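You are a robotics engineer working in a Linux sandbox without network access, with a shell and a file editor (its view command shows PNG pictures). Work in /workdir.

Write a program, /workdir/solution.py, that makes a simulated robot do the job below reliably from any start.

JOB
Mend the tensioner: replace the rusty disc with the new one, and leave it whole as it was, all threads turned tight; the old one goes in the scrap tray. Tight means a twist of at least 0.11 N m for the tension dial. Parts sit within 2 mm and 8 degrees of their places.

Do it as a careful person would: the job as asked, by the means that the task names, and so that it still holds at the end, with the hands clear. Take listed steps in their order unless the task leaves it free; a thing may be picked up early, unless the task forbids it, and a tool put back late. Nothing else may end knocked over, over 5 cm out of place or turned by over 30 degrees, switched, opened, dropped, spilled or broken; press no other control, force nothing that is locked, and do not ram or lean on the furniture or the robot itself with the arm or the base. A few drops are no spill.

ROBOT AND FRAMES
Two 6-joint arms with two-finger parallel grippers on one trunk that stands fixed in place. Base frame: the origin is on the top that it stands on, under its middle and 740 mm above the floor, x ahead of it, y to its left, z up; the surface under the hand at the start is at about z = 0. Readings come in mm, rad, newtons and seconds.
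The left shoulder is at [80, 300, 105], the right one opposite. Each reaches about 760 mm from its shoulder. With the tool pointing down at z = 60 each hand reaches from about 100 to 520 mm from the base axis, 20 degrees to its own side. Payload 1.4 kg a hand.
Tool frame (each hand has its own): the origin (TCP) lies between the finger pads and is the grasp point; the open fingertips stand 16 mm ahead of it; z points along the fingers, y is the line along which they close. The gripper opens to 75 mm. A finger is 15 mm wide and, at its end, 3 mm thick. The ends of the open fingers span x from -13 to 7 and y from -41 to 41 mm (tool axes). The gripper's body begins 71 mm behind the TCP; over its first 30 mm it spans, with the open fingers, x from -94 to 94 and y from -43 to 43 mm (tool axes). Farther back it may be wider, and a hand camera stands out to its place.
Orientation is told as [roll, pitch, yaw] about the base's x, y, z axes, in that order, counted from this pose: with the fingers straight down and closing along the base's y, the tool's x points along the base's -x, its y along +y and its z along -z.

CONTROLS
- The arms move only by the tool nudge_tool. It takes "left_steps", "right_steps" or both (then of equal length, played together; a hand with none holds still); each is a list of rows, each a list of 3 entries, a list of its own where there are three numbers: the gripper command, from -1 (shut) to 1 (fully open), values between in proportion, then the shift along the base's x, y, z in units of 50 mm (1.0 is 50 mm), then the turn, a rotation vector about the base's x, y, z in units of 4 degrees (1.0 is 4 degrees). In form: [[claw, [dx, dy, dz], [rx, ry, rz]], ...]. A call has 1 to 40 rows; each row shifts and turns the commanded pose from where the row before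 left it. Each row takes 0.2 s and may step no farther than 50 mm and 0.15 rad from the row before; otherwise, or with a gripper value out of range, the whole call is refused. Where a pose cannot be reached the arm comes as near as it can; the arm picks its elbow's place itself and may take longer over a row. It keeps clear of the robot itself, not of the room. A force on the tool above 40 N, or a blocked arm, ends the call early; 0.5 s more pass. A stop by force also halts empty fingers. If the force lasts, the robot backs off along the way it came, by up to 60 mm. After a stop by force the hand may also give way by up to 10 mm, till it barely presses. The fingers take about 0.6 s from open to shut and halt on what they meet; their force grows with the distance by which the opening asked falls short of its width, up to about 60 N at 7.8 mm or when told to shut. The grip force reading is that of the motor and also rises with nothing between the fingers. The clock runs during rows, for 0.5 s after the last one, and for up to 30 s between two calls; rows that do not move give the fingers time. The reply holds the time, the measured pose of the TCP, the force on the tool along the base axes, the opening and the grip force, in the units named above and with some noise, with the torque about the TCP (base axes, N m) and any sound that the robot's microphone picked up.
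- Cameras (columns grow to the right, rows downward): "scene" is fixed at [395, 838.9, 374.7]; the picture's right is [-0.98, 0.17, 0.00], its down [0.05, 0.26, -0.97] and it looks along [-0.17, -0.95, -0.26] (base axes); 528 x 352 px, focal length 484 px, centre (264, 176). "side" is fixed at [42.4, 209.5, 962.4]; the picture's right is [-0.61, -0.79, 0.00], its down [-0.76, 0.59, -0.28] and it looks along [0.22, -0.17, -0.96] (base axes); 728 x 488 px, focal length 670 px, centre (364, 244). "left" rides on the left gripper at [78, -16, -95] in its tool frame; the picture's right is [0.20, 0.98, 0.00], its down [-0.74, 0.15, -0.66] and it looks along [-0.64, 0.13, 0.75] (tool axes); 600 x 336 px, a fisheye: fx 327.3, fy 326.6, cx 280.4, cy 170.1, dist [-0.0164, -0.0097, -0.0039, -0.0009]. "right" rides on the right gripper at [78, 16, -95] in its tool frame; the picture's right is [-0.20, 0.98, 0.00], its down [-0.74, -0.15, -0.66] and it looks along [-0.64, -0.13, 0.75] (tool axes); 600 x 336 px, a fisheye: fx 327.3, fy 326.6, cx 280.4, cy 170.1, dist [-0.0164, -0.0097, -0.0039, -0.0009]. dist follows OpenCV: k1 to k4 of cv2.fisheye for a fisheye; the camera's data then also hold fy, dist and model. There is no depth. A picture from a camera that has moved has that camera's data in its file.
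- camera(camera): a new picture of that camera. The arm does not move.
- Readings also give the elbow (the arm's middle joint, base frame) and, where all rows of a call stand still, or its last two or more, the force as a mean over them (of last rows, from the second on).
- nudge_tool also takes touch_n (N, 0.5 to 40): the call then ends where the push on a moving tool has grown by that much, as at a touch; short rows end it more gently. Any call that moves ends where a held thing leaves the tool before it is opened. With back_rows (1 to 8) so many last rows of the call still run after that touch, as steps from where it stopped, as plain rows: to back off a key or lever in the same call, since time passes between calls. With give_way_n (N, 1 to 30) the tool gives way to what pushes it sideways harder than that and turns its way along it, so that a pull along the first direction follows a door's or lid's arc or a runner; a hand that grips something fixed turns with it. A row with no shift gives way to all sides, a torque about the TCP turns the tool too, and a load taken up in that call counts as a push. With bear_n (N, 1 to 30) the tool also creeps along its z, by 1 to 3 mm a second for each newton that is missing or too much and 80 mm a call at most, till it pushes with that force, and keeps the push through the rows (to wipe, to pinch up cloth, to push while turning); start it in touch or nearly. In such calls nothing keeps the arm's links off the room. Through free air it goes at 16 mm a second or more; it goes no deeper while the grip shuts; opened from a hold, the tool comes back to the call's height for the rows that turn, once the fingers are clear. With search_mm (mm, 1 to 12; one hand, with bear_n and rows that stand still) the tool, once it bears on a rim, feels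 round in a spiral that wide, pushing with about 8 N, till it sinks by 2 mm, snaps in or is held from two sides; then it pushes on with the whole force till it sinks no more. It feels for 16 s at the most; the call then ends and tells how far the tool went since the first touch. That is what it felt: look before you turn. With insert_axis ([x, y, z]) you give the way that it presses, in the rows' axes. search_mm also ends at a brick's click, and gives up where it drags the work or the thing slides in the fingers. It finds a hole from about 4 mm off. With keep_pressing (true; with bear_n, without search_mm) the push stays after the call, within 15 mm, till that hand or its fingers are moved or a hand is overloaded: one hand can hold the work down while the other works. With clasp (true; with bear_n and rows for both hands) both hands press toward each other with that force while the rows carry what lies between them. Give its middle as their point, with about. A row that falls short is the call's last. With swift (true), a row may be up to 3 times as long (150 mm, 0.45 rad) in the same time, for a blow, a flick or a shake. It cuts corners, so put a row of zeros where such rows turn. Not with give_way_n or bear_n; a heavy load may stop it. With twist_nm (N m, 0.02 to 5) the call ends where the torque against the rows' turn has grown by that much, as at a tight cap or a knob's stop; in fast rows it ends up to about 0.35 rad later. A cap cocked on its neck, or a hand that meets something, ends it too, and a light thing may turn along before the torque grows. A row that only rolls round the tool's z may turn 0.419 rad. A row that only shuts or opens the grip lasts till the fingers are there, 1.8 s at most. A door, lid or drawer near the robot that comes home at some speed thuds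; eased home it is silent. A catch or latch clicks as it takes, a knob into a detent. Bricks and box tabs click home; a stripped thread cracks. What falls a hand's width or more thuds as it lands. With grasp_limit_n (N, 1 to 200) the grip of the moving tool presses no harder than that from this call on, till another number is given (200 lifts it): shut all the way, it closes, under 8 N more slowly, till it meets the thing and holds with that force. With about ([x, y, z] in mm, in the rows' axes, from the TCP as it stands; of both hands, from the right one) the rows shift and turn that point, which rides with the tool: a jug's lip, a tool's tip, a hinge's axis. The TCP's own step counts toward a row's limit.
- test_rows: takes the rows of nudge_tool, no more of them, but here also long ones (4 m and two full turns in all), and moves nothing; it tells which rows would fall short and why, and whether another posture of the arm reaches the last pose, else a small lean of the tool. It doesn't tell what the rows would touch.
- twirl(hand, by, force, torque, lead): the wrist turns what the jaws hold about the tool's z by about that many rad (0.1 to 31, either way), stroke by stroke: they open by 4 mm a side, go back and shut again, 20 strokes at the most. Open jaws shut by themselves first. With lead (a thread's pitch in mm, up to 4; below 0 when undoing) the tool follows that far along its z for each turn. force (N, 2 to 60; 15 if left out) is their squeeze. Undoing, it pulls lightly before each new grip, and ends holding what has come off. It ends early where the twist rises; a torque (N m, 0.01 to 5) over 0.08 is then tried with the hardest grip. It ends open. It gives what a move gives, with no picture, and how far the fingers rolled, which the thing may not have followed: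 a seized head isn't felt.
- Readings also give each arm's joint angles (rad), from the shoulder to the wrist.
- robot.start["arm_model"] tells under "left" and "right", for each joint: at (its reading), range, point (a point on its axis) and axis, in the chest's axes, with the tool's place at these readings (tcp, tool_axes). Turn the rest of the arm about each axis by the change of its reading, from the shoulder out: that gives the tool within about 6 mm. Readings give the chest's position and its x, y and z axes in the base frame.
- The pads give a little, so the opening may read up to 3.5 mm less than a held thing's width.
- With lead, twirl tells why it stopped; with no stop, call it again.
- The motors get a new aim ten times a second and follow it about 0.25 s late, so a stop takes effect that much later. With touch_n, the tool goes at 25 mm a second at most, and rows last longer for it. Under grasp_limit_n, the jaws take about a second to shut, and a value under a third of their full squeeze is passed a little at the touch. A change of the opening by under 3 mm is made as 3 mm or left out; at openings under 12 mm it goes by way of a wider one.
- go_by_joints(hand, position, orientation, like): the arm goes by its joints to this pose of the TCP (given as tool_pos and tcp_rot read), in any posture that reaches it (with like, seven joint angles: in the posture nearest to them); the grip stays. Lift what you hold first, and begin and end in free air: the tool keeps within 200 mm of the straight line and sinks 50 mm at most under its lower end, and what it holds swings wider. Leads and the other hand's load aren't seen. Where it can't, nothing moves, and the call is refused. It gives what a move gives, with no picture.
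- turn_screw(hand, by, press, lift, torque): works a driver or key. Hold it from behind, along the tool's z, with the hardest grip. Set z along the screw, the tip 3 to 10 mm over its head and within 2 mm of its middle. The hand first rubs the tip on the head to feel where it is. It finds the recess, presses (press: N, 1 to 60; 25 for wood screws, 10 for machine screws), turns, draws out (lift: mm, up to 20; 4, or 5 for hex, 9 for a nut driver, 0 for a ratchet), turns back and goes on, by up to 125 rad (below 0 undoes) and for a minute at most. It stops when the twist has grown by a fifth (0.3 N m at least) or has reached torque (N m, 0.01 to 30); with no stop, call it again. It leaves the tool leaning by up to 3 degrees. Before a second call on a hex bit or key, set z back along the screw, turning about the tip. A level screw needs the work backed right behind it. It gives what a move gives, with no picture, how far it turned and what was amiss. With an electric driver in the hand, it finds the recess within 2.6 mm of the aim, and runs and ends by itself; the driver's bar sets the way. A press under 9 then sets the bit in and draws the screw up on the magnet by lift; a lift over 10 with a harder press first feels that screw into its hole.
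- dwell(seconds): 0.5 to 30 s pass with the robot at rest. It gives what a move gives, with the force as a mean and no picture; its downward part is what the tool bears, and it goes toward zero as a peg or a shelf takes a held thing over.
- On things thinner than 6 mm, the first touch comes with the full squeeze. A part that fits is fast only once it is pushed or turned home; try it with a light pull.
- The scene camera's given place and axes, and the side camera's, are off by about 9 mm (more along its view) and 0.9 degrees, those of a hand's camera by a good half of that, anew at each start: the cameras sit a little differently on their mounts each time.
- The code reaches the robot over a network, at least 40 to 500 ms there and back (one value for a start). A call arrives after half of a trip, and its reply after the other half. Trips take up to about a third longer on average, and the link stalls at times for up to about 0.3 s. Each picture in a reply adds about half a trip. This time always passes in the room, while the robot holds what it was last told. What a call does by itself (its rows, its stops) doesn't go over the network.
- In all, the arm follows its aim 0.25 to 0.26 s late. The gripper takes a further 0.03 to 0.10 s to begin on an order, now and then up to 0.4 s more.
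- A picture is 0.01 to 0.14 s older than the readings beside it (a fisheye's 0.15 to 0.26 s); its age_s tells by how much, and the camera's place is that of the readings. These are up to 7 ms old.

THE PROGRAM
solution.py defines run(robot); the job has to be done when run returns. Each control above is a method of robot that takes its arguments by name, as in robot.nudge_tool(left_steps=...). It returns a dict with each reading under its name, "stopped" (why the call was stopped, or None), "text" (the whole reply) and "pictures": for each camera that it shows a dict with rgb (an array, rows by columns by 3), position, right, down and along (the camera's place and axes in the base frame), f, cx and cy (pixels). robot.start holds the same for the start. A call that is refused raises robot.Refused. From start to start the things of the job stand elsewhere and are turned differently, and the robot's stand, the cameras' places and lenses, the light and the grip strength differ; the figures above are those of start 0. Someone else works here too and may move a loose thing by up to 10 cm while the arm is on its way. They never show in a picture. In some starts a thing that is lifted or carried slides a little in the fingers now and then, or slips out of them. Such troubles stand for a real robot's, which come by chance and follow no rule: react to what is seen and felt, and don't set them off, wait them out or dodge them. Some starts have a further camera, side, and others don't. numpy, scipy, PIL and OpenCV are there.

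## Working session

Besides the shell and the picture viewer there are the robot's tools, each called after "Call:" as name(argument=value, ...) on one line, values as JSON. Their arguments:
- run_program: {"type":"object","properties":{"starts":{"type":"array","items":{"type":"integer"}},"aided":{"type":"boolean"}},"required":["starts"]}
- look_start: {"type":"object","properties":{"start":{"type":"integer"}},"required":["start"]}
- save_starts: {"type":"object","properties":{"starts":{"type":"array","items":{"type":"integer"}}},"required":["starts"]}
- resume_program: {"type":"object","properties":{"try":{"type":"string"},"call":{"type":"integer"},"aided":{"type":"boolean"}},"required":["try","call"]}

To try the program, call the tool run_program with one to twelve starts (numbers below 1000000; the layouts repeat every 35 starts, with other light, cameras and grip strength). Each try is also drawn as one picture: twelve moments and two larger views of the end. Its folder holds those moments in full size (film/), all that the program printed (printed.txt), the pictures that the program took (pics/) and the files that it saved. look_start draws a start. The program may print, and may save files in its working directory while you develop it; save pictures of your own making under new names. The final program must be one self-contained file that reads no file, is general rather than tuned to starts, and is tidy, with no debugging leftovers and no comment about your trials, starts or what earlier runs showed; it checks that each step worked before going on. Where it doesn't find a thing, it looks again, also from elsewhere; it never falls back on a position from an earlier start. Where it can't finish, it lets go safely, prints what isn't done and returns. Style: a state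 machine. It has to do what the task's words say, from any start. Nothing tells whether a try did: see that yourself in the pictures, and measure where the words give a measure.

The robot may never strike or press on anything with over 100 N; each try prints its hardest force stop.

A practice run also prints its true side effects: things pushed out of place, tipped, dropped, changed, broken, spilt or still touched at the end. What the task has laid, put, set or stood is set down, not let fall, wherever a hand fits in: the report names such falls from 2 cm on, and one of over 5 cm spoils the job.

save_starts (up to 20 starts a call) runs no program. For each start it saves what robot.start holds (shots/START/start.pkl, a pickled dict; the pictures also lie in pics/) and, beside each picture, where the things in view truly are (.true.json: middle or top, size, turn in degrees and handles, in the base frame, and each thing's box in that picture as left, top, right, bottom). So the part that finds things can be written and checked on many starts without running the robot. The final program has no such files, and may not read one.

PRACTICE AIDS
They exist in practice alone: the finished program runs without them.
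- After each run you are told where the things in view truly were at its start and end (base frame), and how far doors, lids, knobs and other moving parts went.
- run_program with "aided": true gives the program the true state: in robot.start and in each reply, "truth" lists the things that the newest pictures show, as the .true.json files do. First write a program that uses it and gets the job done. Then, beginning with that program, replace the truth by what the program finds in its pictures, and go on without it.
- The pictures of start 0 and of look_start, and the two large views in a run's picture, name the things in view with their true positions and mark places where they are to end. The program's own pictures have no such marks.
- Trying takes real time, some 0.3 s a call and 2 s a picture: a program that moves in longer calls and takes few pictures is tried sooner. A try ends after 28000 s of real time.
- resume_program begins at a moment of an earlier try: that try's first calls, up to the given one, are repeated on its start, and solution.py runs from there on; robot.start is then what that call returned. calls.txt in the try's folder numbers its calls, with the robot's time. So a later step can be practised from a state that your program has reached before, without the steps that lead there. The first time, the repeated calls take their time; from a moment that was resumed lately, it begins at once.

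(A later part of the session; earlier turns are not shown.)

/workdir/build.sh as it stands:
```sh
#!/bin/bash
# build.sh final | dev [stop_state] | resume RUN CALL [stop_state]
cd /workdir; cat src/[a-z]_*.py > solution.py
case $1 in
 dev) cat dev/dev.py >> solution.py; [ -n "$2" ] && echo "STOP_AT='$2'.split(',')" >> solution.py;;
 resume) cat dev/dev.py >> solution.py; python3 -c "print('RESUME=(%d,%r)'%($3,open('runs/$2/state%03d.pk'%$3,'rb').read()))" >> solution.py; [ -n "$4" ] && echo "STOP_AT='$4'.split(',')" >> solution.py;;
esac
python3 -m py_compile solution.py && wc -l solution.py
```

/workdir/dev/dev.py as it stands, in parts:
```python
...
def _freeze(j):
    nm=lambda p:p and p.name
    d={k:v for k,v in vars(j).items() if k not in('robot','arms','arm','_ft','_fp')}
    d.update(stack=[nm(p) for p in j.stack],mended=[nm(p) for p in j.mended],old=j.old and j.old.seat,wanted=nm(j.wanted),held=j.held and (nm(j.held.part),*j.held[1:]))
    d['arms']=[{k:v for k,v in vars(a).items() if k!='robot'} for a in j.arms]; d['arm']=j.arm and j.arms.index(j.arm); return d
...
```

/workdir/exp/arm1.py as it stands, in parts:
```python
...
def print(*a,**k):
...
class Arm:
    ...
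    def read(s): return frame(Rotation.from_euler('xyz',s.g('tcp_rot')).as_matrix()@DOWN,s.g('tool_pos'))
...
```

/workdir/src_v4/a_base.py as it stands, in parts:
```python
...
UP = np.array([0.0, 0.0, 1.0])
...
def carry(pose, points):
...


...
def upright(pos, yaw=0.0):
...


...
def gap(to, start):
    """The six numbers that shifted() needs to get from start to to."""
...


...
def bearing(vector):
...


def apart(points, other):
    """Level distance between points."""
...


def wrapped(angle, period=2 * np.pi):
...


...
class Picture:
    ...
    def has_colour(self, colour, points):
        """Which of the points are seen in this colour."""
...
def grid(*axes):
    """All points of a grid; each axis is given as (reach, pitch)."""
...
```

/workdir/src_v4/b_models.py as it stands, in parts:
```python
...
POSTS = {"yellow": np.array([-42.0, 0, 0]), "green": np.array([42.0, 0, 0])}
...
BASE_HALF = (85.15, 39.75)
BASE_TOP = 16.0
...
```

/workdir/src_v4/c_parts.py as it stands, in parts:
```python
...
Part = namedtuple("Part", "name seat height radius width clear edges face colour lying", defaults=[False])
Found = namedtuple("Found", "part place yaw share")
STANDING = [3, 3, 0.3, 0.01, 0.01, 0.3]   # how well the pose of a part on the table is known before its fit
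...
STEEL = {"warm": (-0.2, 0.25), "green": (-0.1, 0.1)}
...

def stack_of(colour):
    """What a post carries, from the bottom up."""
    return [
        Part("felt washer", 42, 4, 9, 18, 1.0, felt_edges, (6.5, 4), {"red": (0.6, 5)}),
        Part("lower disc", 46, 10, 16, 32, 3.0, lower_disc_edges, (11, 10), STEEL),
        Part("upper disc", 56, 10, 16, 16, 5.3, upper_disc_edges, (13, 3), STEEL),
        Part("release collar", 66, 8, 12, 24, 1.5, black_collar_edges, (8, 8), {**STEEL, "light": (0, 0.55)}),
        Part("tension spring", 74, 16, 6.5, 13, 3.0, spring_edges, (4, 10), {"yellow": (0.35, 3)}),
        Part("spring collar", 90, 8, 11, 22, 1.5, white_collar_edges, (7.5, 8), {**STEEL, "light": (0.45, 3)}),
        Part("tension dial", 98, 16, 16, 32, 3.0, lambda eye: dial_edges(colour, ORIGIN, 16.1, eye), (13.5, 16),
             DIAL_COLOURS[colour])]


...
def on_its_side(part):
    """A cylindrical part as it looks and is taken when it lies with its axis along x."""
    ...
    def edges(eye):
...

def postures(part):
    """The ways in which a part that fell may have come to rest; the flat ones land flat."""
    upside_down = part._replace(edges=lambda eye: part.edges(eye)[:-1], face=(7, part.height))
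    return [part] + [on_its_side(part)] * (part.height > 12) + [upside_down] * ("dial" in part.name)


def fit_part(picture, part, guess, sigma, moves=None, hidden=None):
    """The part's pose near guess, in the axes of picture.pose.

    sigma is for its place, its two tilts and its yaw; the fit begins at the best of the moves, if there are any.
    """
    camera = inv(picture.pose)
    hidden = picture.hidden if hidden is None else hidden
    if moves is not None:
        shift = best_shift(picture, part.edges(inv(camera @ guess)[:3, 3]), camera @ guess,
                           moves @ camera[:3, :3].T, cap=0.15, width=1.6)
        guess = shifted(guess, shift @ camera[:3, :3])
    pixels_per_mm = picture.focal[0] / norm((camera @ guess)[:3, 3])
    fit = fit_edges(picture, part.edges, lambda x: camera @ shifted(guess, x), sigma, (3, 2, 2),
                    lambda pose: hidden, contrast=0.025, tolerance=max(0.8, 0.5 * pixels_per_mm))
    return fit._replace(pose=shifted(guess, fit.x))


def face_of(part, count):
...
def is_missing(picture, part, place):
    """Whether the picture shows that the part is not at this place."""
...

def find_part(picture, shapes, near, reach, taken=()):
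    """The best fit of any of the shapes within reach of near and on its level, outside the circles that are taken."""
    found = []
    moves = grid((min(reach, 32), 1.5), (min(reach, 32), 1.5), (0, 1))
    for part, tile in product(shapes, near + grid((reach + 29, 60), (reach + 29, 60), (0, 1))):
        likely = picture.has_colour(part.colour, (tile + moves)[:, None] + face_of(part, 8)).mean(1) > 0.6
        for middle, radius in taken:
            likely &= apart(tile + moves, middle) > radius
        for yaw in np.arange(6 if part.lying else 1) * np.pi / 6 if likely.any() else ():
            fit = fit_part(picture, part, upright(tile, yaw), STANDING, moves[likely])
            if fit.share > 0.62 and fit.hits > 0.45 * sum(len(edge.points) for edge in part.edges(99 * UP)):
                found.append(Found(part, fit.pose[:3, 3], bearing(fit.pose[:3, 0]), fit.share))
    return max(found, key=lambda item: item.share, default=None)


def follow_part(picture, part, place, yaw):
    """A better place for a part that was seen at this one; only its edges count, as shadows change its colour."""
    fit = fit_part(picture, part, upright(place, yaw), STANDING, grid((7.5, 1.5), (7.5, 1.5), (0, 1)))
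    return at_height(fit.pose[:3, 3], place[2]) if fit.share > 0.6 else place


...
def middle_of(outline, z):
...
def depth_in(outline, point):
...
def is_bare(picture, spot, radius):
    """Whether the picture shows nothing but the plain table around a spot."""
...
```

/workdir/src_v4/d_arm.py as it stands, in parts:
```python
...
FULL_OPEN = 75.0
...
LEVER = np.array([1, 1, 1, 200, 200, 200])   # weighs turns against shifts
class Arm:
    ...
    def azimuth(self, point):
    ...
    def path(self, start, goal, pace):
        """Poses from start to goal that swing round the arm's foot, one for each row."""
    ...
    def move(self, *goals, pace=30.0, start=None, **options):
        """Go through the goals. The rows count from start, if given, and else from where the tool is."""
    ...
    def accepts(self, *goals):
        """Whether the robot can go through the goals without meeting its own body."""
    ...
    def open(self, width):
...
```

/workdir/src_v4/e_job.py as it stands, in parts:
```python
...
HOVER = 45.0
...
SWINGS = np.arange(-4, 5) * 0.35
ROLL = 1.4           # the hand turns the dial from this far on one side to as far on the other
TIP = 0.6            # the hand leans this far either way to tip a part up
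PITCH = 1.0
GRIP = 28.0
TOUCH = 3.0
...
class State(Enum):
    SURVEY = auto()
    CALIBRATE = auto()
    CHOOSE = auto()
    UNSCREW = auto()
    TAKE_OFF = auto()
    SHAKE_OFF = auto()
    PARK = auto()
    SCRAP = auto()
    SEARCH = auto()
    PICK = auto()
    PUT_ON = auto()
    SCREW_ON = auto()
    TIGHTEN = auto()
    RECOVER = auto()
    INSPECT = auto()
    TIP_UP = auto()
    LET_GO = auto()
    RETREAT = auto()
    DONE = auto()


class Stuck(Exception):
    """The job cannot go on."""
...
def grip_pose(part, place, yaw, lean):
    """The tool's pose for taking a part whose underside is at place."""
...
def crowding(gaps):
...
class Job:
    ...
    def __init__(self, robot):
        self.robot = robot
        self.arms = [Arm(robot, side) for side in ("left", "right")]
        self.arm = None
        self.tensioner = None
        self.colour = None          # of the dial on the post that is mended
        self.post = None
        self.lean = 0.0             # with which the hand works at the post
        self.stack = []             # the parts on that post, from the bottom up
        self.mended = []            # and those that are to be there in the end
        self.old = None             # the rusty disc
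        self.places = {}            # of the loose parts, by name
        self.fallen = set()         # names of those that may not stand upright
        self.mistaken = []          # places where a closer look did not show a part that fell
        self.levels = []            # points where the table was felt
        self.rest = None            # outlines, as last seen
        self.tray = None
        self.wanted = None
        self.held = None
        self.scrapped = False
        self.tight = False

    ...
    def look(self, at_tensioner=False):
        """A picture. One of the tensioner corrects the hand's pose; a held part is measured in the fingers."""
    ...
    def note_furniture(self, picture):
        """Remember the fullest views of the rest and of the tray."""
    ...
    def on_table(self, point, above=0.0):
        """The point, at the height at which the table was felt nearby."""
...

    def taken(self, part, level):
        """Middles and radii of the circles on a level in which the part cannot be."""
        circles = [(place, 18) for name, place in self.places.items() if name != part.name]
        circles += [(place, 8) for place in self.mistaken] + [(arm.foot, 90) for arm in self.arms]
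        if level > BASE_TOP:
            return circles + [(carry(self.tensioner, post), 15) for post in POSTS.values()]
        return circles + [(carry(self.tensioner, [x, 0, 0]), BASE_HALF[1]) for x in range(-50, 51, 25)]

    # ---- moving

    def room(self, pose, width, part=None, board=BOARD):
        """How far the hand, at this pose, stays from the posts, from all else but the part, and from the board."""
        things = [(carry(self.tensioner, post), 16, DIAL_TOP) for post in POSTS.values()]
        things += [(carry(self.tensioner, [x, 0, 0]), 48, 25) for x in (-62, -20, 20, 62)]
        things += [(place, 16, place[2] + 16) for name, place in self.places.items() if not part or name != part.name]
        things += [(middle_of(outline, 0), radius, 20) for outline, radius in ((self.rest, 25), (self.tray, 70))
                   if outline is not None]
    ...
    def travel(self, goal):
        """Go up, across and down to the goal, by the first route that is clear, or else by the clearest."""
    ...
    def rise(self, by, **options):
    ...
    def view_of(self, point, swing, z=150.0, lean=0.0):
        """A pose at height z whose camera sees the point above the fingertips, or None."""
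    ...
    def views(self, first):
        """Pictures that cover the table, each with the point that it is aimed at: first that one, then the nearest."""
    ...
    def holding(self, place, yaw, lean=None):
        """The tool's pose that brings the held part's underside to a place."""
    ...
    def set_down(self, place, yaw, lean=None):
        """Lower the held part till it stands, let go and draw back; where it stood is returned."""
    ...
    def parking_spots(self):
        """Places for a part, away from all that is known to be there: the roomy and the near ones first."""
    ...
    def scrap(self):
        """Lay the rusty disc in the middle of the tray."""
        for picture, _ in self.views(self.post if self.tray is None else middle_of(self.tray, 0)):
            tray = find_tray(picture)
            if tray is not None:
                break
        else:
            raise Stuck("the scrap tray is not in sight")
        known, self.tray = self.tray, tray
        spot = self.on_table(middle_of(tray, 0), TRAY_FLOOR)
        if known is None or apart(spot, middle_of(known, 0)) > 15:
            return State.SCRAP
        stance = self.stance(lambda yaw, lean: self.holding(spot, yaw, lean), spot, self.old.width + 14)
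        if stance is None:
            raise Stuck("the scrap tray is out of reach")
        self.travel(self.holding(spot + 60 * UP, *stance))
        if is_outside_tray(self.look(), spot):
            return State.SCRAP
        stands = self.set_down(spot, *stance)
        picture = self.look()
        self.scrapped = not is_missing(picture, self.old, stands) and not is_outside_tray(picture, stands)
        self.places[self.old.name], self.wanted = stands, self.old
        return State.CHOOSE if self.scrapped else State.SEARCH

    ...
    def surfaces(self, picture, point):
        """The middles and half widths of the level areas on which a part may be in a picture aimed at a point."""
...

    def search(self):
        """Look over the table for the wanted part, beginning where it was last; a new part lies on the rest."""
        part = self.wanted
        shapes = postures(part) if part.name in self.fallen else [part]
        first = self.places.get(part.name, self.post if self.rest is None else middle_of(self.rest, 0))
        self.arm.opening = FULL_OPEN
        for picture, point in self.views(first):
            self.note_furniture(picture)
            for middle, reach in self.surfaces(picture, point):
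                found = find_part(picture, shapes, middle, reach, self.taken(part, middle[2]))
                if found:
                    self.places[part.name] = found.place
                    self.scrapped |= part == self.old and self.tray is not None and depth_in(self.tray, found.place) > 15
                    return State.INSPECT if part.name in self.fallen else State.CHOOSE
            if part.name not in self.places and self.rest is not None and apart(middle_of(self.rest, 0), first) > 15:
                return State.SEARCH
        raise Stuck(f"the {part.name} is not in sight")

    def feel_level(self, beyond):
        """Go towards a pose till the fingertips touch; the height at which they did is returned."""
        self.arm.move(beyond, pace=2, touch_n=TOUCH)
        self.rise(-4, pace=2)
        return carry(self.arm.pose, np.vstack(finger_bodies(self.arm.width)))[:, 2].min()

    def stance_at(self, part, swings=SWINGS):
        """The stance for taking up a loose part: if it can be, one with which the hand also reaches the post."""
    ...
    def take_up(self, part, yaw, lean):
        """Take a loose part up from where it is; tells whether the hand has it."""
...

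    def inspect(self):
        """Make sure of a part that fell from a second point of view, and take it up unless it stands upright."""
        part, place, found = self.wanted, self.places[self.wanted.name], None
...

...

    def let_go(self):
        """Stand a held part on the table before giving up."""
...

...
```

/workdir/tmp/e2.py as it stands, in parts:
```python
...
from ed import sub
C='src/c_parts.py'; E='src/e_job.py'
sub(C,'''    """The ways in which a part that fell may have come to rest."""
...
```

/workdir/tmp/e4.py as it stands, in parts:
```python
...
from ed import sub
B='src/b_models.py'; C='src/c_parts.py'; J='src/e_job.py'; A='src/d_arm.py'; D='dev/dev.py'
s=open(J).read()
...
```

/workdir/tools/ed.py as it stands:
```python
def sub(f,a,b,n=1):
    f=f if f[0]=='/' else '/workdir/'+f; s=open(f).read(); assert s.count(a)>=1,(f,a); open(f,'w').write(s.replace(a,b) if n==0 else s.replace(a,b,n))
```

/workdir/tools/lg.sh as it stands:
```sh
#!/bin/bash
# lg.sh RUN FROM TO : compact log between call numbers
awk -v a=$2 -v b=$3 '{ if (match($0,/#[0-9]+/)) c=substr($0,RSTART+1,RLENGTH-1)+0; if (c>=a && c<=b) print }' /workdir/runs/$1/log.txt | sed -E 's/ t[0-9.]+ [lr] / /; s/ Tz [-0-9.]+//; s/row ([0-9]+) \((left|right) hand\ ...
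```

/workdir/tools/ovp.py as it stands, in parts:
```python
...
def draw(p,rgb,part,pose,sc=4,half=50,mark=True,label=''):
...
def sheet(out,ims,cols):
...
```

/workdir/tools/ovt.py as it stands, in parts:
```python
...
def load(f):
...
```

```bash
cd /workdir && f() { ls runs/040_start$1/*.pkl | sed 's/.*\///; s/.pkl//' | awk -v a=$2 '$1+0>a' | sed -n "$3p" | sed "s#^#runs/040_start$1/#; s/$/.pkl/"; }; python3 tools/mp.py tmp/a.png 3 0.85 $(f 3 198 1) $(f 4 432 1) $(f 10 206 1) $(f 11 172 1) $(f 14 234 1) $(f 17 128 1) $(f 21 196 1) $(f 21 199 1) $(f 3 202 1); for a in "3 186 225" "4 432 470" "10 206 220" "11 172 200" "14 234 330" "17 128 195" "21 196 245"; do set -- $a; echo "## $1"; sh tools/lg.sh 040_start$1 $2 $3 | grep -E "find.*array|level|^==" | sed -E 's/find (tension )?//; s/\(array\(//; s/ at call//' | cut -c1-120 | head -9; done
```

```text
## 3
 rusty disc 1 [330.3 60.46 1.02] 150 -> [332.12, 62.15, 0.91]), 0, 0.66, (11, 10))
== INSPECT 198 
 rusty disc 1 [332.12 62.15 0.91] 12 -> [331.72, 61.09, 0.8 ]), 0, 0.8, (11, 10))
== PICK 202 rusty disc
== SEARCH 205 rusty disc
 rusty disc 1 [331.72 61.09 1.01] 150 -> [331.46, 61.42, 0.9 ]), 0, 0.7, (11, 10))
== PICK 208 rusty disc
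== SEARCH 211 rusty disc
 rusty disc 1 [331.46 61.42 1.01] 150 -> [331.6, 61.4, 0.9]), 0, 0.64, (11, 10))
## 4
 spring 2 [294.28 240.46 -0.31] 150 -> [304.69, 223.07, -0.32]), 97, 0.67, 'lying')
== INSPECT 435 
 spring 2 [304.69 223.07 -0.32] 12 -> [306.24, 220.69, -0.29]), 104, 0.72, 'lying')
== SEARCH 441 tension spring
 spring 2 [246.24 160.69 0.62] 150 -> [361.13, 273.03, 0.59]), 147, 0.75, 'lying')
== INSPECT 453 
 spring 2 [361.13 273.03 0.59] 12 -> [361.26, 274.55, 0.55]), 153, 0.64, 'lying')
== SEARCH 456 tension spring
 spring 2 [391.13 363.03 -0.5 ] 150 -> [358.39, 276.55, -0.49]), 0, 0.74, (4, 10))
## 10
 rusty disc 1 [178.8 -14.11 1.04] 150 -> [254.65, -110.61, 1.13]), 0, 0.89, (11, 10))
== INSPECT 209 
== SEARCH 209 rusty disc
 rusty disc 1 [194.65 -170.61 0.77] 150 -> [258.39, -112.93, 0.71]), 0, 0.66, (11, 10))
== INSPECT 218 
## 11
 upper disc 1 [240.92 -113.29 10.68] 22 -> [243.52, -106.97, 10.7 ]), 0, 0.95, (13, 3))
== INSPECT 178 
== SEARCH 181 upper disc
 upper disc 1 [243.52 -106.97 2.63] 150 -> [350.61, -254.12, 2.66]), 0, 0.89, (13, 3))
== INSPECT 184 
== SEARCH 187 upper disc
 upper disc 1 [410.61 -254.12 0.96] 150 -> [558.74, -165.02, 0.93]), 0, 0.72, (13, 3))
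== INSPECT 196 
== SEARCH 199 upper disc
## 14
 new disc 1 [267.64 171.57 -0.03] 150 -> [270.5 , 313.66, -0.03]), 0, 0.7, (11, 10))
== INSPECT 237 
== SEARCH 240 new disc
 new disc 1 [360.5 43.66 0.91] 150 -> [429.91, -75.11, 0.91]), 0, 0.63, (11, 10))
== INSPECT 325 
== SEARCH 328 new disc
## 17
 spring 2 [145.04 283.93 -0.16] 150 -> [266.66, 257.14, -0.17]), 98, 0.67, 'lying')
== INSPECT 149 
== SEARCH 152 tension spring
 spring 2 [266.66 257.14 -0.16] 150 -> [205.61, 383.36, -0.16]), 24, 0.74, 'lying')
== INSPECT 155 
== SEARCH 158 tension spring
 spring 2 [85.61 503.36 -0.16] 150 -> [186.33, 439.37, -0.16]), 112, 1.0, 'lying')
== INSPECT 191 
== SEARCH 194 tension spring
## 21
 upper disc 1 [184.24 21.03 10.13] 22 -> [192.91, 30.92, 10.14]), 0, 1.0, (13, 3))
== INSPECT 199 
== SEARCH 202 upper disc
 upper disc 1 [162.91 -89.08 2.58] 150 -> [194.23, 39.48, 2.64]), 0, 0.89, (13, 3))
== INSPECT 223 
== SEARCH 226 upper disc
 upper disc 1 [254.23 -50.52 1.96] 150 -> [190.55, 35.29, 1.92]), 0, 0.75, (13, 3))
== INSPECT 241 
== SEARCH 244 upper disc
```

View /workdir/tmp/a.png

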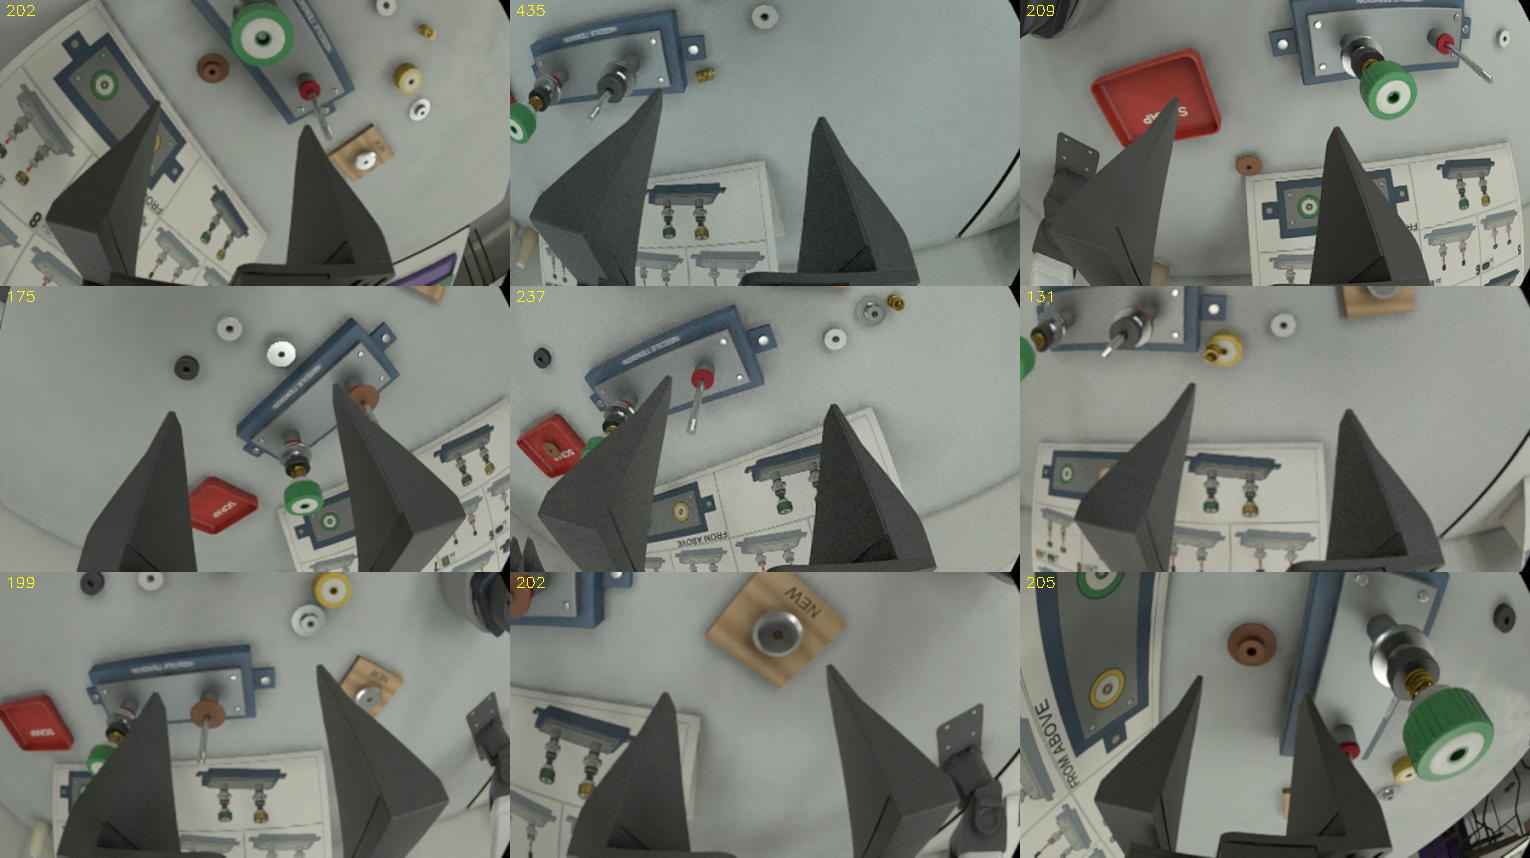

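```bash
cd /workdir && sh tools/lg.sh 040_start4 435 444 | grep -vE "> None$|route" | cut -c1-190; echo;  sh tools/lg.sh 040_start11 172 186 | grep -vE "route" | cut -c1-150 | tail -22; python3 tools/mp.py tmp/a.png 3 0.85 runs/040_start4/{438,441,456}.pkl runs/040_start11/{178,181}.pkl runs/040_start14/240.pkl
```

```text
 #435 look
 find tension spring 2 [294.28 240.46 -0.31] 150 -> (array([304.69, 223.07, -0.32]), 97, 0.67, 'lying')
== INSPECT at call 435 
 #437 n8 [293.7 230.3 79.2] tilt [0.1 -0.1] F [0.8, 0.3, 0.2] w 75.0 
 #438 look
 find tension spring 2 [304.69 223.07 -0.32] 12 -> (array([306.24, 220.69, -0.29]), 104, 0.72, 'lying')
 stance [306.24 220.69 -0.29] [-58. 31.] ('postgap', np.float64(13.0))
 #440 n17 [304.6 229.5 63.4] tilt [7.3 -28.3] F [-0.5, -0.6, -0.2] w 32.0 
 #441 look
== SEARCH at call 441 tension spring
 #443 n12 [272.5 243.9 148. ] tilt [0. -0.3] F [-0.6, 0.4, -0.8] w 75.0 
 #444 look

 #175 look
 find upper disc 1 [365.09 -183.58 24. ] 26 -> None
 find upper disc 1 [400.24 -219.14 24. ] 26 -> None
 find upper disc 1 [435.39 -254.7 24. ] 26 -> None
 find upper disc 1 [337.57 -273.8 0.64] 150 -> None
 #177 n6 [242.3 -287. 147.8] tilt [-0.2 -0. ] F [-0.1, -0.6, -0.2] w 74.8 
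 #178 look
 find upper disc 1 [240.92 -113.29 10.68] 22 -> (array([243.52, -106.97, 10.7 ]), 0, 0.95, (13, 3))
== INSPECT at call 178 
 #180 n11 [245.7 -115.3 92. ] tilt [-0.1 -0.1] F [-0.3, -1.0, 0.3] w 74.8 
 #181 look
 find upper disc 1 [243.52 -106.97 10.7 ] 12 -> None
== SEARCH at call 181 upper disc
 #183 n6 [228.1 -136.3 148.5] tilt [-0.1 -0.1] F [0.6, 1.4, 0.8] w 74.8 
 #184 look
 find upper disc 1 [247.26 -109. 10.64] 22 -> None
 find upper disc 1 [365.09 -183.58 24. ] 26 -> None
 find upper disc 1 [400.24 -219.14 24. ] 26 -> None
 find upper disc 1 [435.39 -254.7 24. ] 26 -> None
 find upper disc 1 [243.52 -106.97 2.63] 150 -> (array([350.61, -254.12, 2.66]), 0, 0.89, (13, 3))
== INSPECT at call 184 
 #186 n12 [348.2 -262.5 83.8] tilt [0.4 0. ] F [-1.7, -1.5, -0.7] w 74.8 
```

View /workdir/tmp/a.png

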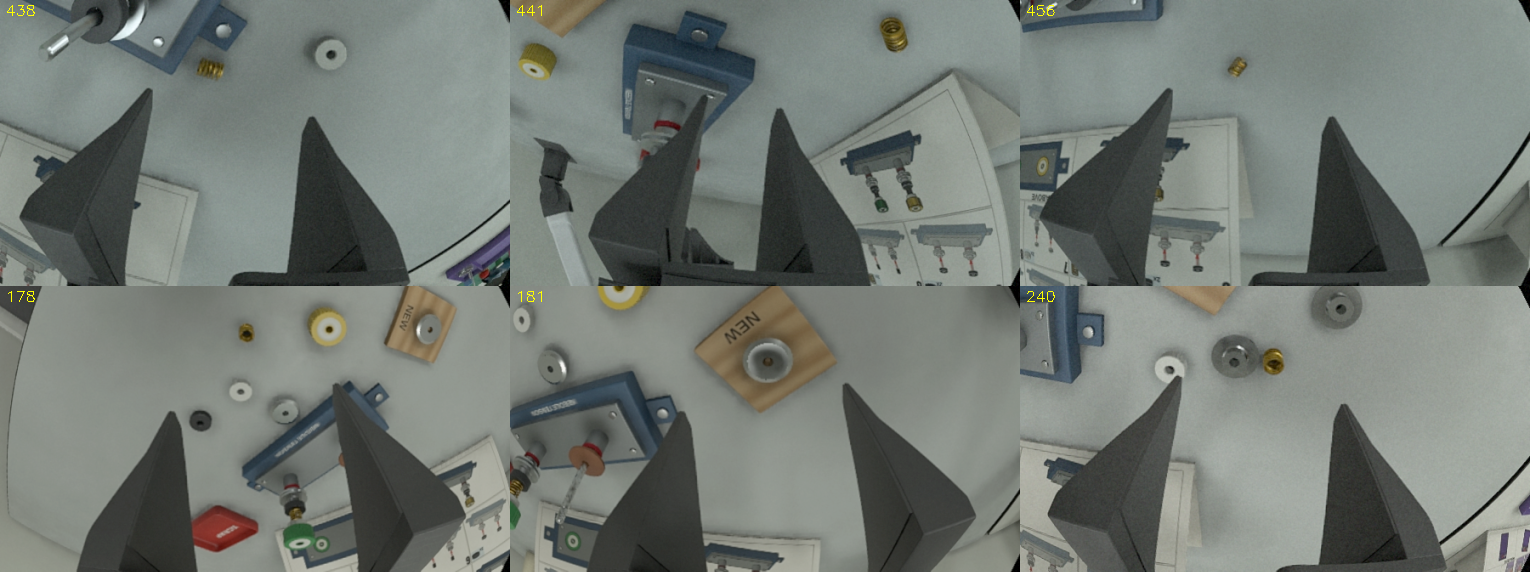

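```bash
cd /workdir && cat > tmp/e3.py <<'EOF'
import sys,re; sys.path.insert(0,'tools')
from ed import sub
C='src/c_parts.py'; E='src/e_job.py'
def cut(f,a,b,new):
    s=open(f).read(); i=s.index(a); j=s.index(b,i); open(f,'w').write(s[:i]+new+s[j:])
cut(C,'def postures(part):','def fit_part(','''def postures(part):
    """The ways in which a part that fell may have come to rest; the flat ones land flat."""
    if "disc" in part.name:
        return [disc._replace(name=part.name, colour=part.colour) for disc in DISCS]
    upside_down = part._replace(edges=lambda eye: part.edges(eye)[:-1], face=(7, part.height))
    return [part] + [on_its_side(part)] * (part.height > 12) + [upside_down] * ("dial" in part.name)


''')
cut(C,'def stack_of(colour):','        Part("release collar"','''DISCS = [Part("lower disc", 46, 10, 16, 32, 3.0, lower_disc_edges, (11, 10), STEEL),
         Part("upper disc", 56, 10, 16, 16, 5.3, upper_disc_edges, (13, 3), STEEL)]


def stack_of(colour):
    """What a post carries, from the bottom up."""
    return [
        Part("felt washer", 42, 4, 9, 18, 1.0, felt_edges, (6.5, 4), {"red": (0.6, 5)}),
        *DISCS,
''')
cut(C,'def find_part(','def follow_part(','''def find_part(picture, shapes, near, reach, taken=()):
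    """The best fit of any of the shapes within reach of near and on its level, outside the circles that are taken."""
    def free(points):
        return np.all([apart(points, near) < 1.5 * reach + 5] + [apart(points, at) > size for at, size in taken], 0)

    found = []
    moves = grid((min(reach, 32), 1.5), (min(reach, 32), 1.5), (0, 1))
    for part, tile in product(shapes, near + grid((reach + 29, 60), (reach + 29, 60), (0, 1))):
        likely = picture.has_colour(part.colour, (tile + moves)[:, None] + face_of(part, 8)).mean(1) > 0.6
        likely &= free(tile + moves)
        for yaw in np.arange(6 if part.lying else 1) * np.pi / 6 if likely.any() else ():
            fit = fit_part(picture, part, upright(tile, yaw), STANDING, moves[likely])
            enough = fit.hits > 0.45 * sum(len(edge.points) for edge in part.edges(99 * UP))
            if enough and fit.share > 0.62 and free(fit.pose[:3, 3]):
                found.append(Found(part, fit.pose[:3, 3], bearing(fit.pose[:3, 0]), fit.share))
    return max(found, key=lambda item: item.share, default=None)


''')
sub(E,'    INSPECT = auto()\n','    GATHER = auto()\n')
sub(E,'''        self.mistaken = []          # places where a closer look did not show a part that fell
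''','')
sub(E,'''        self.wanted = None
''','''        self.wanted = None
        self.found = None           # how the wanted part was last seen
''')
sub(E,'''TIP = 0.6            # the hand leans this far either way to tip a part up
''','''TIP = 0.6            # the hand leans this far either way to tip a part up
FLIP = 1.15          # and this far back to turn a disc over
''')
cut(E,'    def taken(','    # ---- moving','''    def taken(self, part, level):
        """Middles and radii of the circles on a level in which the part cannot be."""
        circles = [(place, 18) for name, place in self.places.items() if name != part.name]
        circles += [(arm.foot, 90) for arm in self.arms]
        if self.rest is not None and part.name != "new disc":
            circles.append((middle_of(self.rest, 0), 30))
        if level > BASE_TOP:
            return circles + [(carry(self.tensioner, post), 15) for post in POSTS.values()]
        return circles + [(carry(self.tensioner, [x, 0, 0]), BASE_HALF[1]) for x in range(-50, 51, 25)]

''')
cut(E,'    def search(self):','    def feel_level(','''    def sightings(self, part):
        """All that looks like the part, view by view, beginning where it was last; a new part lies on the rest."""
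        shapes, tried = postures(part) if part.name in self.fallen else [part], []
        first = self.places.get(part.name, self.post if self.rest is None else middle_of(self.rest, 0))
        for picture, point in self.views(first):
            self.note_furniture(picture)
            for middle, reach in self.surfaces(picture, point):
                while found := find_part(picture, shapes, middle, reach, self.taken(part, middle[2]) + tried):
                    yield found
                    tried.append((found.place, 10))
            if part.name not in self.places and self.rest is not None and apart(middle_of(self.rest, 0), first) > 15:
                yield from self.sightings(part)
                return

    def second_look(self, part, place):
        """What another point of view shows of a part that fell to this place, or None."""
        for z, swing in product((place[2] + 80, 150), (0, 0.7, -0.7)):
            pose = self.view_of(place, swing, z)
            if pose is not None and norm(gap(pose, self.arm.pose) * LEVER) > 50:
                self.travel(pose)
                return find_part(self.look(), postures(part), place, 12, self.taken(part, place[2]))
        return None

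    def search(self):
        """Look over the table for the wanted part."""
        part = self.wanted
        self.arm.opening = FULL_OPEN
        for found in self.sightings(part):
            self.found = self.second_look(part, found.place) if part.name in self.fallen else found
            if self.found:
                break
        else:
            raise Stuck(f"the {part.name} is not in sight")
        self.places[part.name] = self.found.place
        if part == self.old and self.tray is not None and depth_in(self.tray, self.found.place) > 15:
            self.scrapped = True
        elif self.found.part != part:
            return State.GATHER
        self.fallen.discard(part.name)
        return State.CHOOSE

''')
cut(E,'    def inspect(self):','    def let_go(','''    def gather(self):
        """Take up a part that does not stand as it should."""
        part, place, yaw, _ = self.found
        swings = wrapped(yaw - self.arm.azimuth(place) + np.array([0, np.pi])) if part.lying else SWINGS
        if not self.take_up(part, *self.stance_at(part, swings)):
            return State.SEARCH
        return State.SCRAP if self.wanted == self.old else State.TIP_UP

    def tipping_places(self, part, leans):
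        """Spots and yaws at which the hand can take all these leans over a part, the roomiest first."""
        arm, choices = self.arm, []
        for spot, swing in product(islice(self.parking_spots(), 15), SWINGS):
            yaw = arm.azimuth(spot) + swing
            poses = [grip_pose(part, spot + z * UP, yaw, lean) for lean in leans for z in (HOVER, 0, HOVER)]
            if all(map(arm.reaches, poses)):
                crowded = sum(crowding(self.room(pose, 2 * part.radius + 20)) for pose in poses)
                choices.append((crowded, spot, yaw, poses))
        for _, spot, yaw, poses in sorted(choices, key=lambda choice: choice[0]):
            if arm.accepts(*poses):
                yield spot, yaw

    def tip_up(self):
        """Tip the held part over: lay it in the open, take it leaning one way and put it down leaning the other."""
        part = self.held.part
        back = -FLIP if "disc" in part.name else -TIP
        for spot, yaw in self.tipping_places(part, (self.held.lean, TIP, back)):
            self.travel(self.holding(spot + 70 * UP, yaw))
            if is_bare(self.look(), spot, 30):
                self.places[part.name] = spot = self.set_down(spot, yaw)
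                if self.take_up(part, yaw, TIP):
                    self.arm.move(self.holding(spot + 70 * UP, yaw, back), pace=15)
                    self.places[part.name] = self.on_table(self.set_down(spot + 10 * UP, yaw, back))
                return State.SEARCH
        raise Stuck(f"there is no room to tip the {part.name} up")

''')
sub(E,'''        """Lay the rusty disc in the middle of the tray."""
''','''        """Lay the rusty disc in the middle of the tray."""
        part = self.held.part
''')
sub(E,'spot, self.old.width + 14)','spot, part.width + 14)')
sub(E,'not is_missing(picture, self.old, stands)','not is_missing(picture, part, stands)')
sub('dev/dev.py',"if k not in('robot','arms','arm','_ft','_fp')}","if k not in('robot','arms','arm','_ft','_fp','found')}")
EOF
python3 tmp/e3.py && grep -n "def set_down" -A14 src/e_job.py
```

```text
310:    def set_down(self, place, yaw, lean=None):
311-        """Lower the held part till it stands, let go and draw back; where it stood is returned."""
312-        arm = self.arm
313-        arm.move(self.holding(place + 12 * UP, yaw, lean), pace=12)
314-        for _ in range(3):
315-            self.check_grip()
316-            arm.move(self.holding(place - 12 * UP, yaw, lean), pace=2, touch_n=TOUCH)
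317-            self.check_grip()
318-            stands = carry(arm.pose, self.held.point)
319-            if stands[2] < place[2] + 5:
320-                break
321-        self.open_and_rise(arm.pose[2, 3] + HOVER - 10)
322-        return stands
323-
324-    # ---- states: finding the work
```

```bash
cd /workdir && python3 - <<'EOF'
import sys; sys.path.insert(0,'tools')
from ed import sub
E='src/e_job.py'
sub(E,'def set_down(self, place, yaw, lean=None):','def set_down(self, place, yaw, lean=None, feel_from=12):')
sub(E,'arm.move(self.holding(place + 12 * UP, yaw, lean), pace=12)','arm.move(self.holding(place + feel_from * UP, yaw, lean), pace=12)')
sub(E,'''                    self.arm.move(self.holding(spot + 70 * UP, yaw, back), pace=15)
                    self.places[part.name] = self.on_table(self.set_down(spot + 10 * UP, yaw, back))
''','''                    self.rise(45)
                    self.places[part.name] = self.on_table(self.set_down(spot + 10 * UP, yaw, back, feel_from=60))
''')
EOF
./build.sh resume 040_start11 172 take_off
```

```text
1725 solution.py
```

Call:
resume_program(try="040_start11", call=172, aided=true)

```text
start 11: the program ran to its end; ended at 523 s after 150 calls; force stops 0; side effects: none; picture: runs/041_start11/film.png
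truly, at the start (base frame, mm): 
truly, at the end (base frame, mm): 
Stopped in SEARCH: the upper disc is not in sight
Not done: the rusty disc is not in the scrap tray; the stack is not built up with the new disc; the dial has not been turned tight.
```

```bash
cd /workdir && r=$(ls -t runs | head -1); echo $r; sh tools/lg.sh $r 0 470 | grep -E "^==|find.*array|stance|level|stands|gl=|bare|Error|test_rows|cpu" | cut -c1-150 | head -70
```

```text
041_start11
== SEARCH at call 172 upper disc
 find upper disc 2 [397.57 -273.8 0.83] 150 -> (array([498.57, -235.68, 0.81]), 0, 0.66, (13, 3))
 find upper disc 2 [397.57 -213.8 1.26] 150 -> (array([342.82, -256.04, 1.24]), 0, 0.8, (11, 10))
 find upper disc 2 [397.57 -213.8 1.26] 150 -> (array([483.03, -250.83, 1.29]), 0, 0.64, (11, 10))
 find upper disc 2 [427.57 -333.8 0.74] 150 -> (array([490.55, -218.55, 0.73]), 0, 0.68, (13, 3))
 find upper disc 2 [435.39 -254.7 24. ] 26 -> (array([455.35, -239.4 , 23.99]), 0, 0.66, (11, 10))
 find upper disc 2 [457.57 -153.8 1.44] 150 -> (array([478.88, -264.5 , 1.42]), 0, 0.66, (13, 3))
 find upper disc 2 [435.39 -254.7 24. ] 26 -> (array([461.62, -258.64, 24. ]), 0, 0.66, (11, 10))
 test_rows: right hand would fall short: row 8, 9, 10, 11, 12, 13, 14, 15, 16, 17, 18, 19, 20, 21, 22, 23, 24, 25, 26, 27, 28, 29 (row 8: the arm woul
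 test_rows: right hand would fall short: row 1, 2, 3, 4, 5, 6, 7, 8, 9, 10, 11, 31, 32, 33, 34, 35, 36, 37, 38, 39 (row 1: the arm would meet the robo
== LET_GO at call 318 
== RETREAT at call 318 
cpu 44.507735924
```

```bash
cd /workdir && sh tools/lg.sh 041_start11 172 200 | grep -vE "route|\] 2[26] -> None" | cut -c1-150 | head -34; python3 tools/mp.py tmp/a.png 3 0.85 $(ls runs/041_start11/*.pkl | head -6)
```

```text
 #174 n5 [306.5 -283.8 150.5] tilt [0.4 0.1] F [0.4, -0.6, 0.3] w 74.8 
 #175 look
 find upper disc 2 [337.57 -273.8 0.64] 150 -> None
 #177 n6 [242.8 -287.4 148.2] tilt [-0. 0.1] F [0.7, 0.0, 0.1] w 74.8 
 #178 look
 find upper disc 2 [277.57 -273.8 1.35] 150 -> None
 #180 n7 [350.1 -285.2 151.5] tilt [2.8 0.1] F [-0.9, 0.5, -0.3] w 74.8 
 #181 look
 find upper disc 2 [397.57 -273.8 0.83] 150 -> (array([498.57, -235.68, 0.81]), 0, 0.66, (13, 3))
 #183 n10 [487.1 -246.8 82.3] tilt [7.3 1.1] F [-0.5, -1.4, 0.4] w 74.8 
 #184 look
 find upper disc 2 [498.57 -235.68 0.81] 12 -> None
 find upper disc 2 [397.57 -273.8 0.83] 150 -> None
 #186 n12 [311. -230.7 145.3] tilt [-0. 0.1] F [1.0, 1.7, 0.7] w 74.8 
 #187 look
 find upper disc 2 [337.57 -213.8 1.68] 150 -> None
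 #189 n5 [352.3 -235.1 151. ] tilt [3. 0.7] F [-1.0, 0.5, 0.0] w 74.8 
 #190 look
 find upper disc 2 [397.57 -213.8 1.26] 150 -> (array([342.82, -256.04, 1.24]), 0, 0.8, (11, 10))
 #192 n7 [343.9 -263.4 83.7] tilt [0.3 -0. ] F [0.8, 0.4, 0.3] w 74.8 
 #193 look
 find upper disc 2 [342.82 -256.04 1.24] 12 -> None
 find upper disc 2 [397.57 -213.8 1.26] 150 -> (array([483.03, -250.83, 1.29]), 0, 0.64, (11, 10))
 #195 n12 [477. -259.8 79.5] tilt [3.1 0.4] F [-3.8, -1.2, -0.2] w 74.8 
 #196 look
 find upper disc 2 [483.03 -250.83 1.29] 12 -> None
 find upper disc 2 [397.57 -213.8 1.26] 150 -> None
 #198 n10 [375.2 -337. 151.4] tilt [7.2 -0.5] F [0.6, 0.2, 0.0] w 74.8 
 #199 look
 find upper disc 2 [427.57 -333.8 0.74] 150 -> (array([490.55, -218.55, 0.73]), 0, 0.68, (13, 3))
```

View /workdir/tmp/a.png

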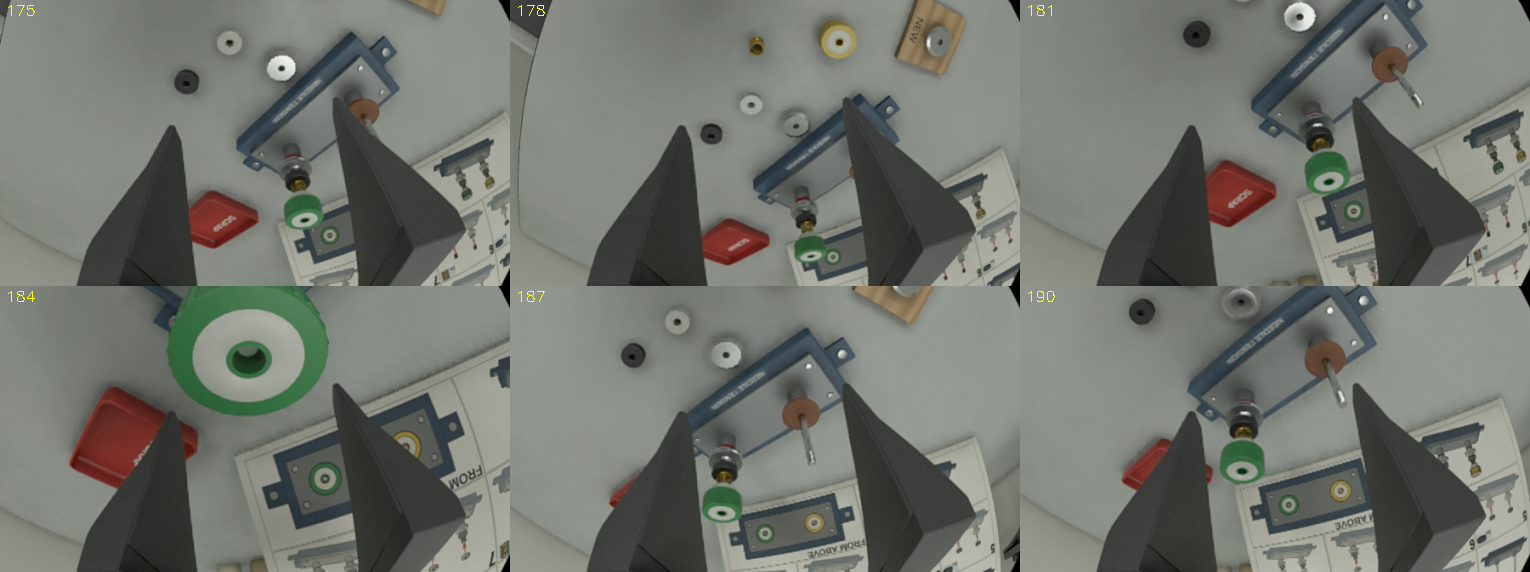

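```bash
cd /workdir && cat tools/ovt.py | head -20; cat > tmp/t2.py <<'EOF'
import sys; sys.path.insert(0,'/workdir/tools')
from ovp import *
ims=[]
for c in (175,178,187,193):
    d,p,rgb=load(f'runs/041_start11/{c:03d}.pkl')
    if c==175: print(d['places'], d['W'][:3,3])
    for part in DISCS:
        near=np.array([343,-256,1.2])
        moves=grid((15,1.5),(15,1.5),(0,1))
        lk=p.has_colour(part.colour,(near+moves)[:,None]+face_of(part,8)).mean(1)>0.6
        f=fit_part(p,part,upright(near),STANDING,moves)
        print(c,part.name,f.pose[:3,3].round(1),f.hits,round(f.share,2),lk.mean().round(2))
        ims.append(draw(p,rgb,part,f.pose,sc=4,half=45))
sheet('tmp/a.png',ims,4)
EOF
./build.sh final; python3 tmp/t2.py
```

```text
# overlay of the tensioner fit:  ovt.py out scale pkls...
import sys,pickle; sys.path.insert(0,'/workdir')
import numpy as np, cv2
src=''.join(open(f'/workdir/src/{n}').read() for n in ('a_base.py','b_models.py','c_parts.py','d_arm.py'))
exec(src)
def load(f):
    d=pickle.load(open(f,'rb')); raw=list(d['pictures'].values())[0]; p=Picture(raw); p.pose=d['cam']
    p.hidden=p.cover([carry(inv(d['mount']),b) for b in finger_bodies(d['width'])],2); return d,p,raw['rgb']
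if __name__=='__main__':
  ims=[]; sc=float(sys.argv[2])
  for f in sys.argv[3:]:
    d,p,rgb=load(f); tops=dict.fromkeys(POSTS,DIAL_TOP)
    fits=find_tensioner(p)+([fit_tensioner(p,inv(p.pose)@d['W'],tops,True)] if d['W'] is not None else [])
    fit=max(fits,key=lambda f:f.hits); print(f,[(f.hits,round(f.share,2)) for f in fits])
    eye=inv(fit.pose)[:3,3]; edges=base_edges(eye)
    for c in POSTS: edges+=dial_edges(c,POSTS[c],DIAL_TOP,eye,1)
    mask=np.maximum(p.cover([carry(fit.pose,b) for c in POSTS for b in stack_bodies(POSTS[c])],3),2*p.hidden)
    pts,px,n,ft=lay_edges(p,edges,fit.pose,mask)
    im=cv2.resize((255*(rgb[...,::-1]/255.)**0.7).astype(np.uint8),None,fx=sc,fy=sc,interpolation=cv2.INTER_CUBIC)
    for k in set(ft):
1603 solution.py
{'tension dial': array([ 248.51692977, -215.94616938,    3.42418327]), 'spring collar': array([ 311.98040487, -297.15802739,    0.45035   ]), 'tension spring': array([ 250.49129161, -287.48376817,    1.50876039]), 'release collar': array([ 346.33063222, -343.8483521 ,    0.59258284]), 'upper disc': array([ 337.56717162, -273.79925785,    0.63739304])} [ 400.24158428 -219.13941334    0.        ]
175 lower disc [ 335.2 -255.8    1.2] 21 0.38 0.95
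175 upper disc [ 338.7 -256.6    1.2] 17 0.39 0.98
178 lower disc [ 338.8 -257.8    1.2] 22 0.39 0.93
178 upper disc [ 344.  -256.1    1.2] 23 0.52 0.98
187 lower disc [ 339.3 -255.7    1.2] 18 0.32 0.99
187 upper disc [ 340.9 -256.9    1.2] 16 0.36 1.0
193 lower disc [ 337.6 -257.     1.2] 26 0.46 0.97
193 upper disc [ 350.5 -249.8    1.2] 15 0.34 0.99
```

View /workdir/tmp/a.png

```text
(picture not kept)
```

```bash
cd /workdir && ./build.sh resume 040_start14 234 put_on
```

```text
1725 solution.py
```

Call:
resume_program(try="040_start14", call=234, aided=true)

```text
start 14: the program ran to its end; ended at 441 s after 31 calls; force stops 0; side effects: none; picture: runs/042_start14/film.png
truly, at the start (base frame, mm): 
truly, at the end (base frame, mm): 
Stopped in TIP_UP: there is no room to tip the new disc up
Not done: the stack is not built up with the new disc; the dial has not been turned tight.
```

```bash
cd /workdir && r=$(ls -t runs | head -1); echo $r; sh tools/lg.sh $r 0 470 | grep -E "^==|find.*array|stance|level|stands|gl=|bare|Error|test_rows|cpu" | cut -c1-150 | head -60
```

```text
042_start14
== SEARCH at call 234 new disc
 find new disc 2 [267.64 171.57 -0.03] 150 -> (array([272.89, 315.78, 0.04]), 0, 0.8, (13, 3))
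 find new disc 2 [272.89 315.78 0.04] 12 -> (array([275.86, 315.73, 0.1 ]), 0, 0.98, (13, 3))
== GATHER at call 240 
 stance [275.86 315.73 0.1 ] [-80. 0.] ('postgap', np.float64(46.0))
 find new disc 1 [275.86 315.73 0.1 ] 25 -> (array([277.14, 314.05, 0.1 ]), 0, 0.75, (13, 3))
 level 0.18 expected 0.1
 #251 n1 [278.9 313. 21.8] tilt [0.1 0.1] F [-0.2, 0.2, 0.1] w 14.9 gl=28.0 
== TIP_UP at call 253 new disc
== LET_GO at call 253 new disc
== PARK at call 253 new disc
 stance [284.31 393.22 0.03] [0. 0.] ('postgap', np.float64(158.0))
 bare [284.31 393.22 0.03] True
 stands [284.37 394.54 0.46]
 find new disc 1 [284.37 394.54 0.46] 10 -> (array([283.23, 393.72, 0.48]), 0, 1.0, (13, 3))
== RETREAT at call 261 
cpu 2.90213111
```

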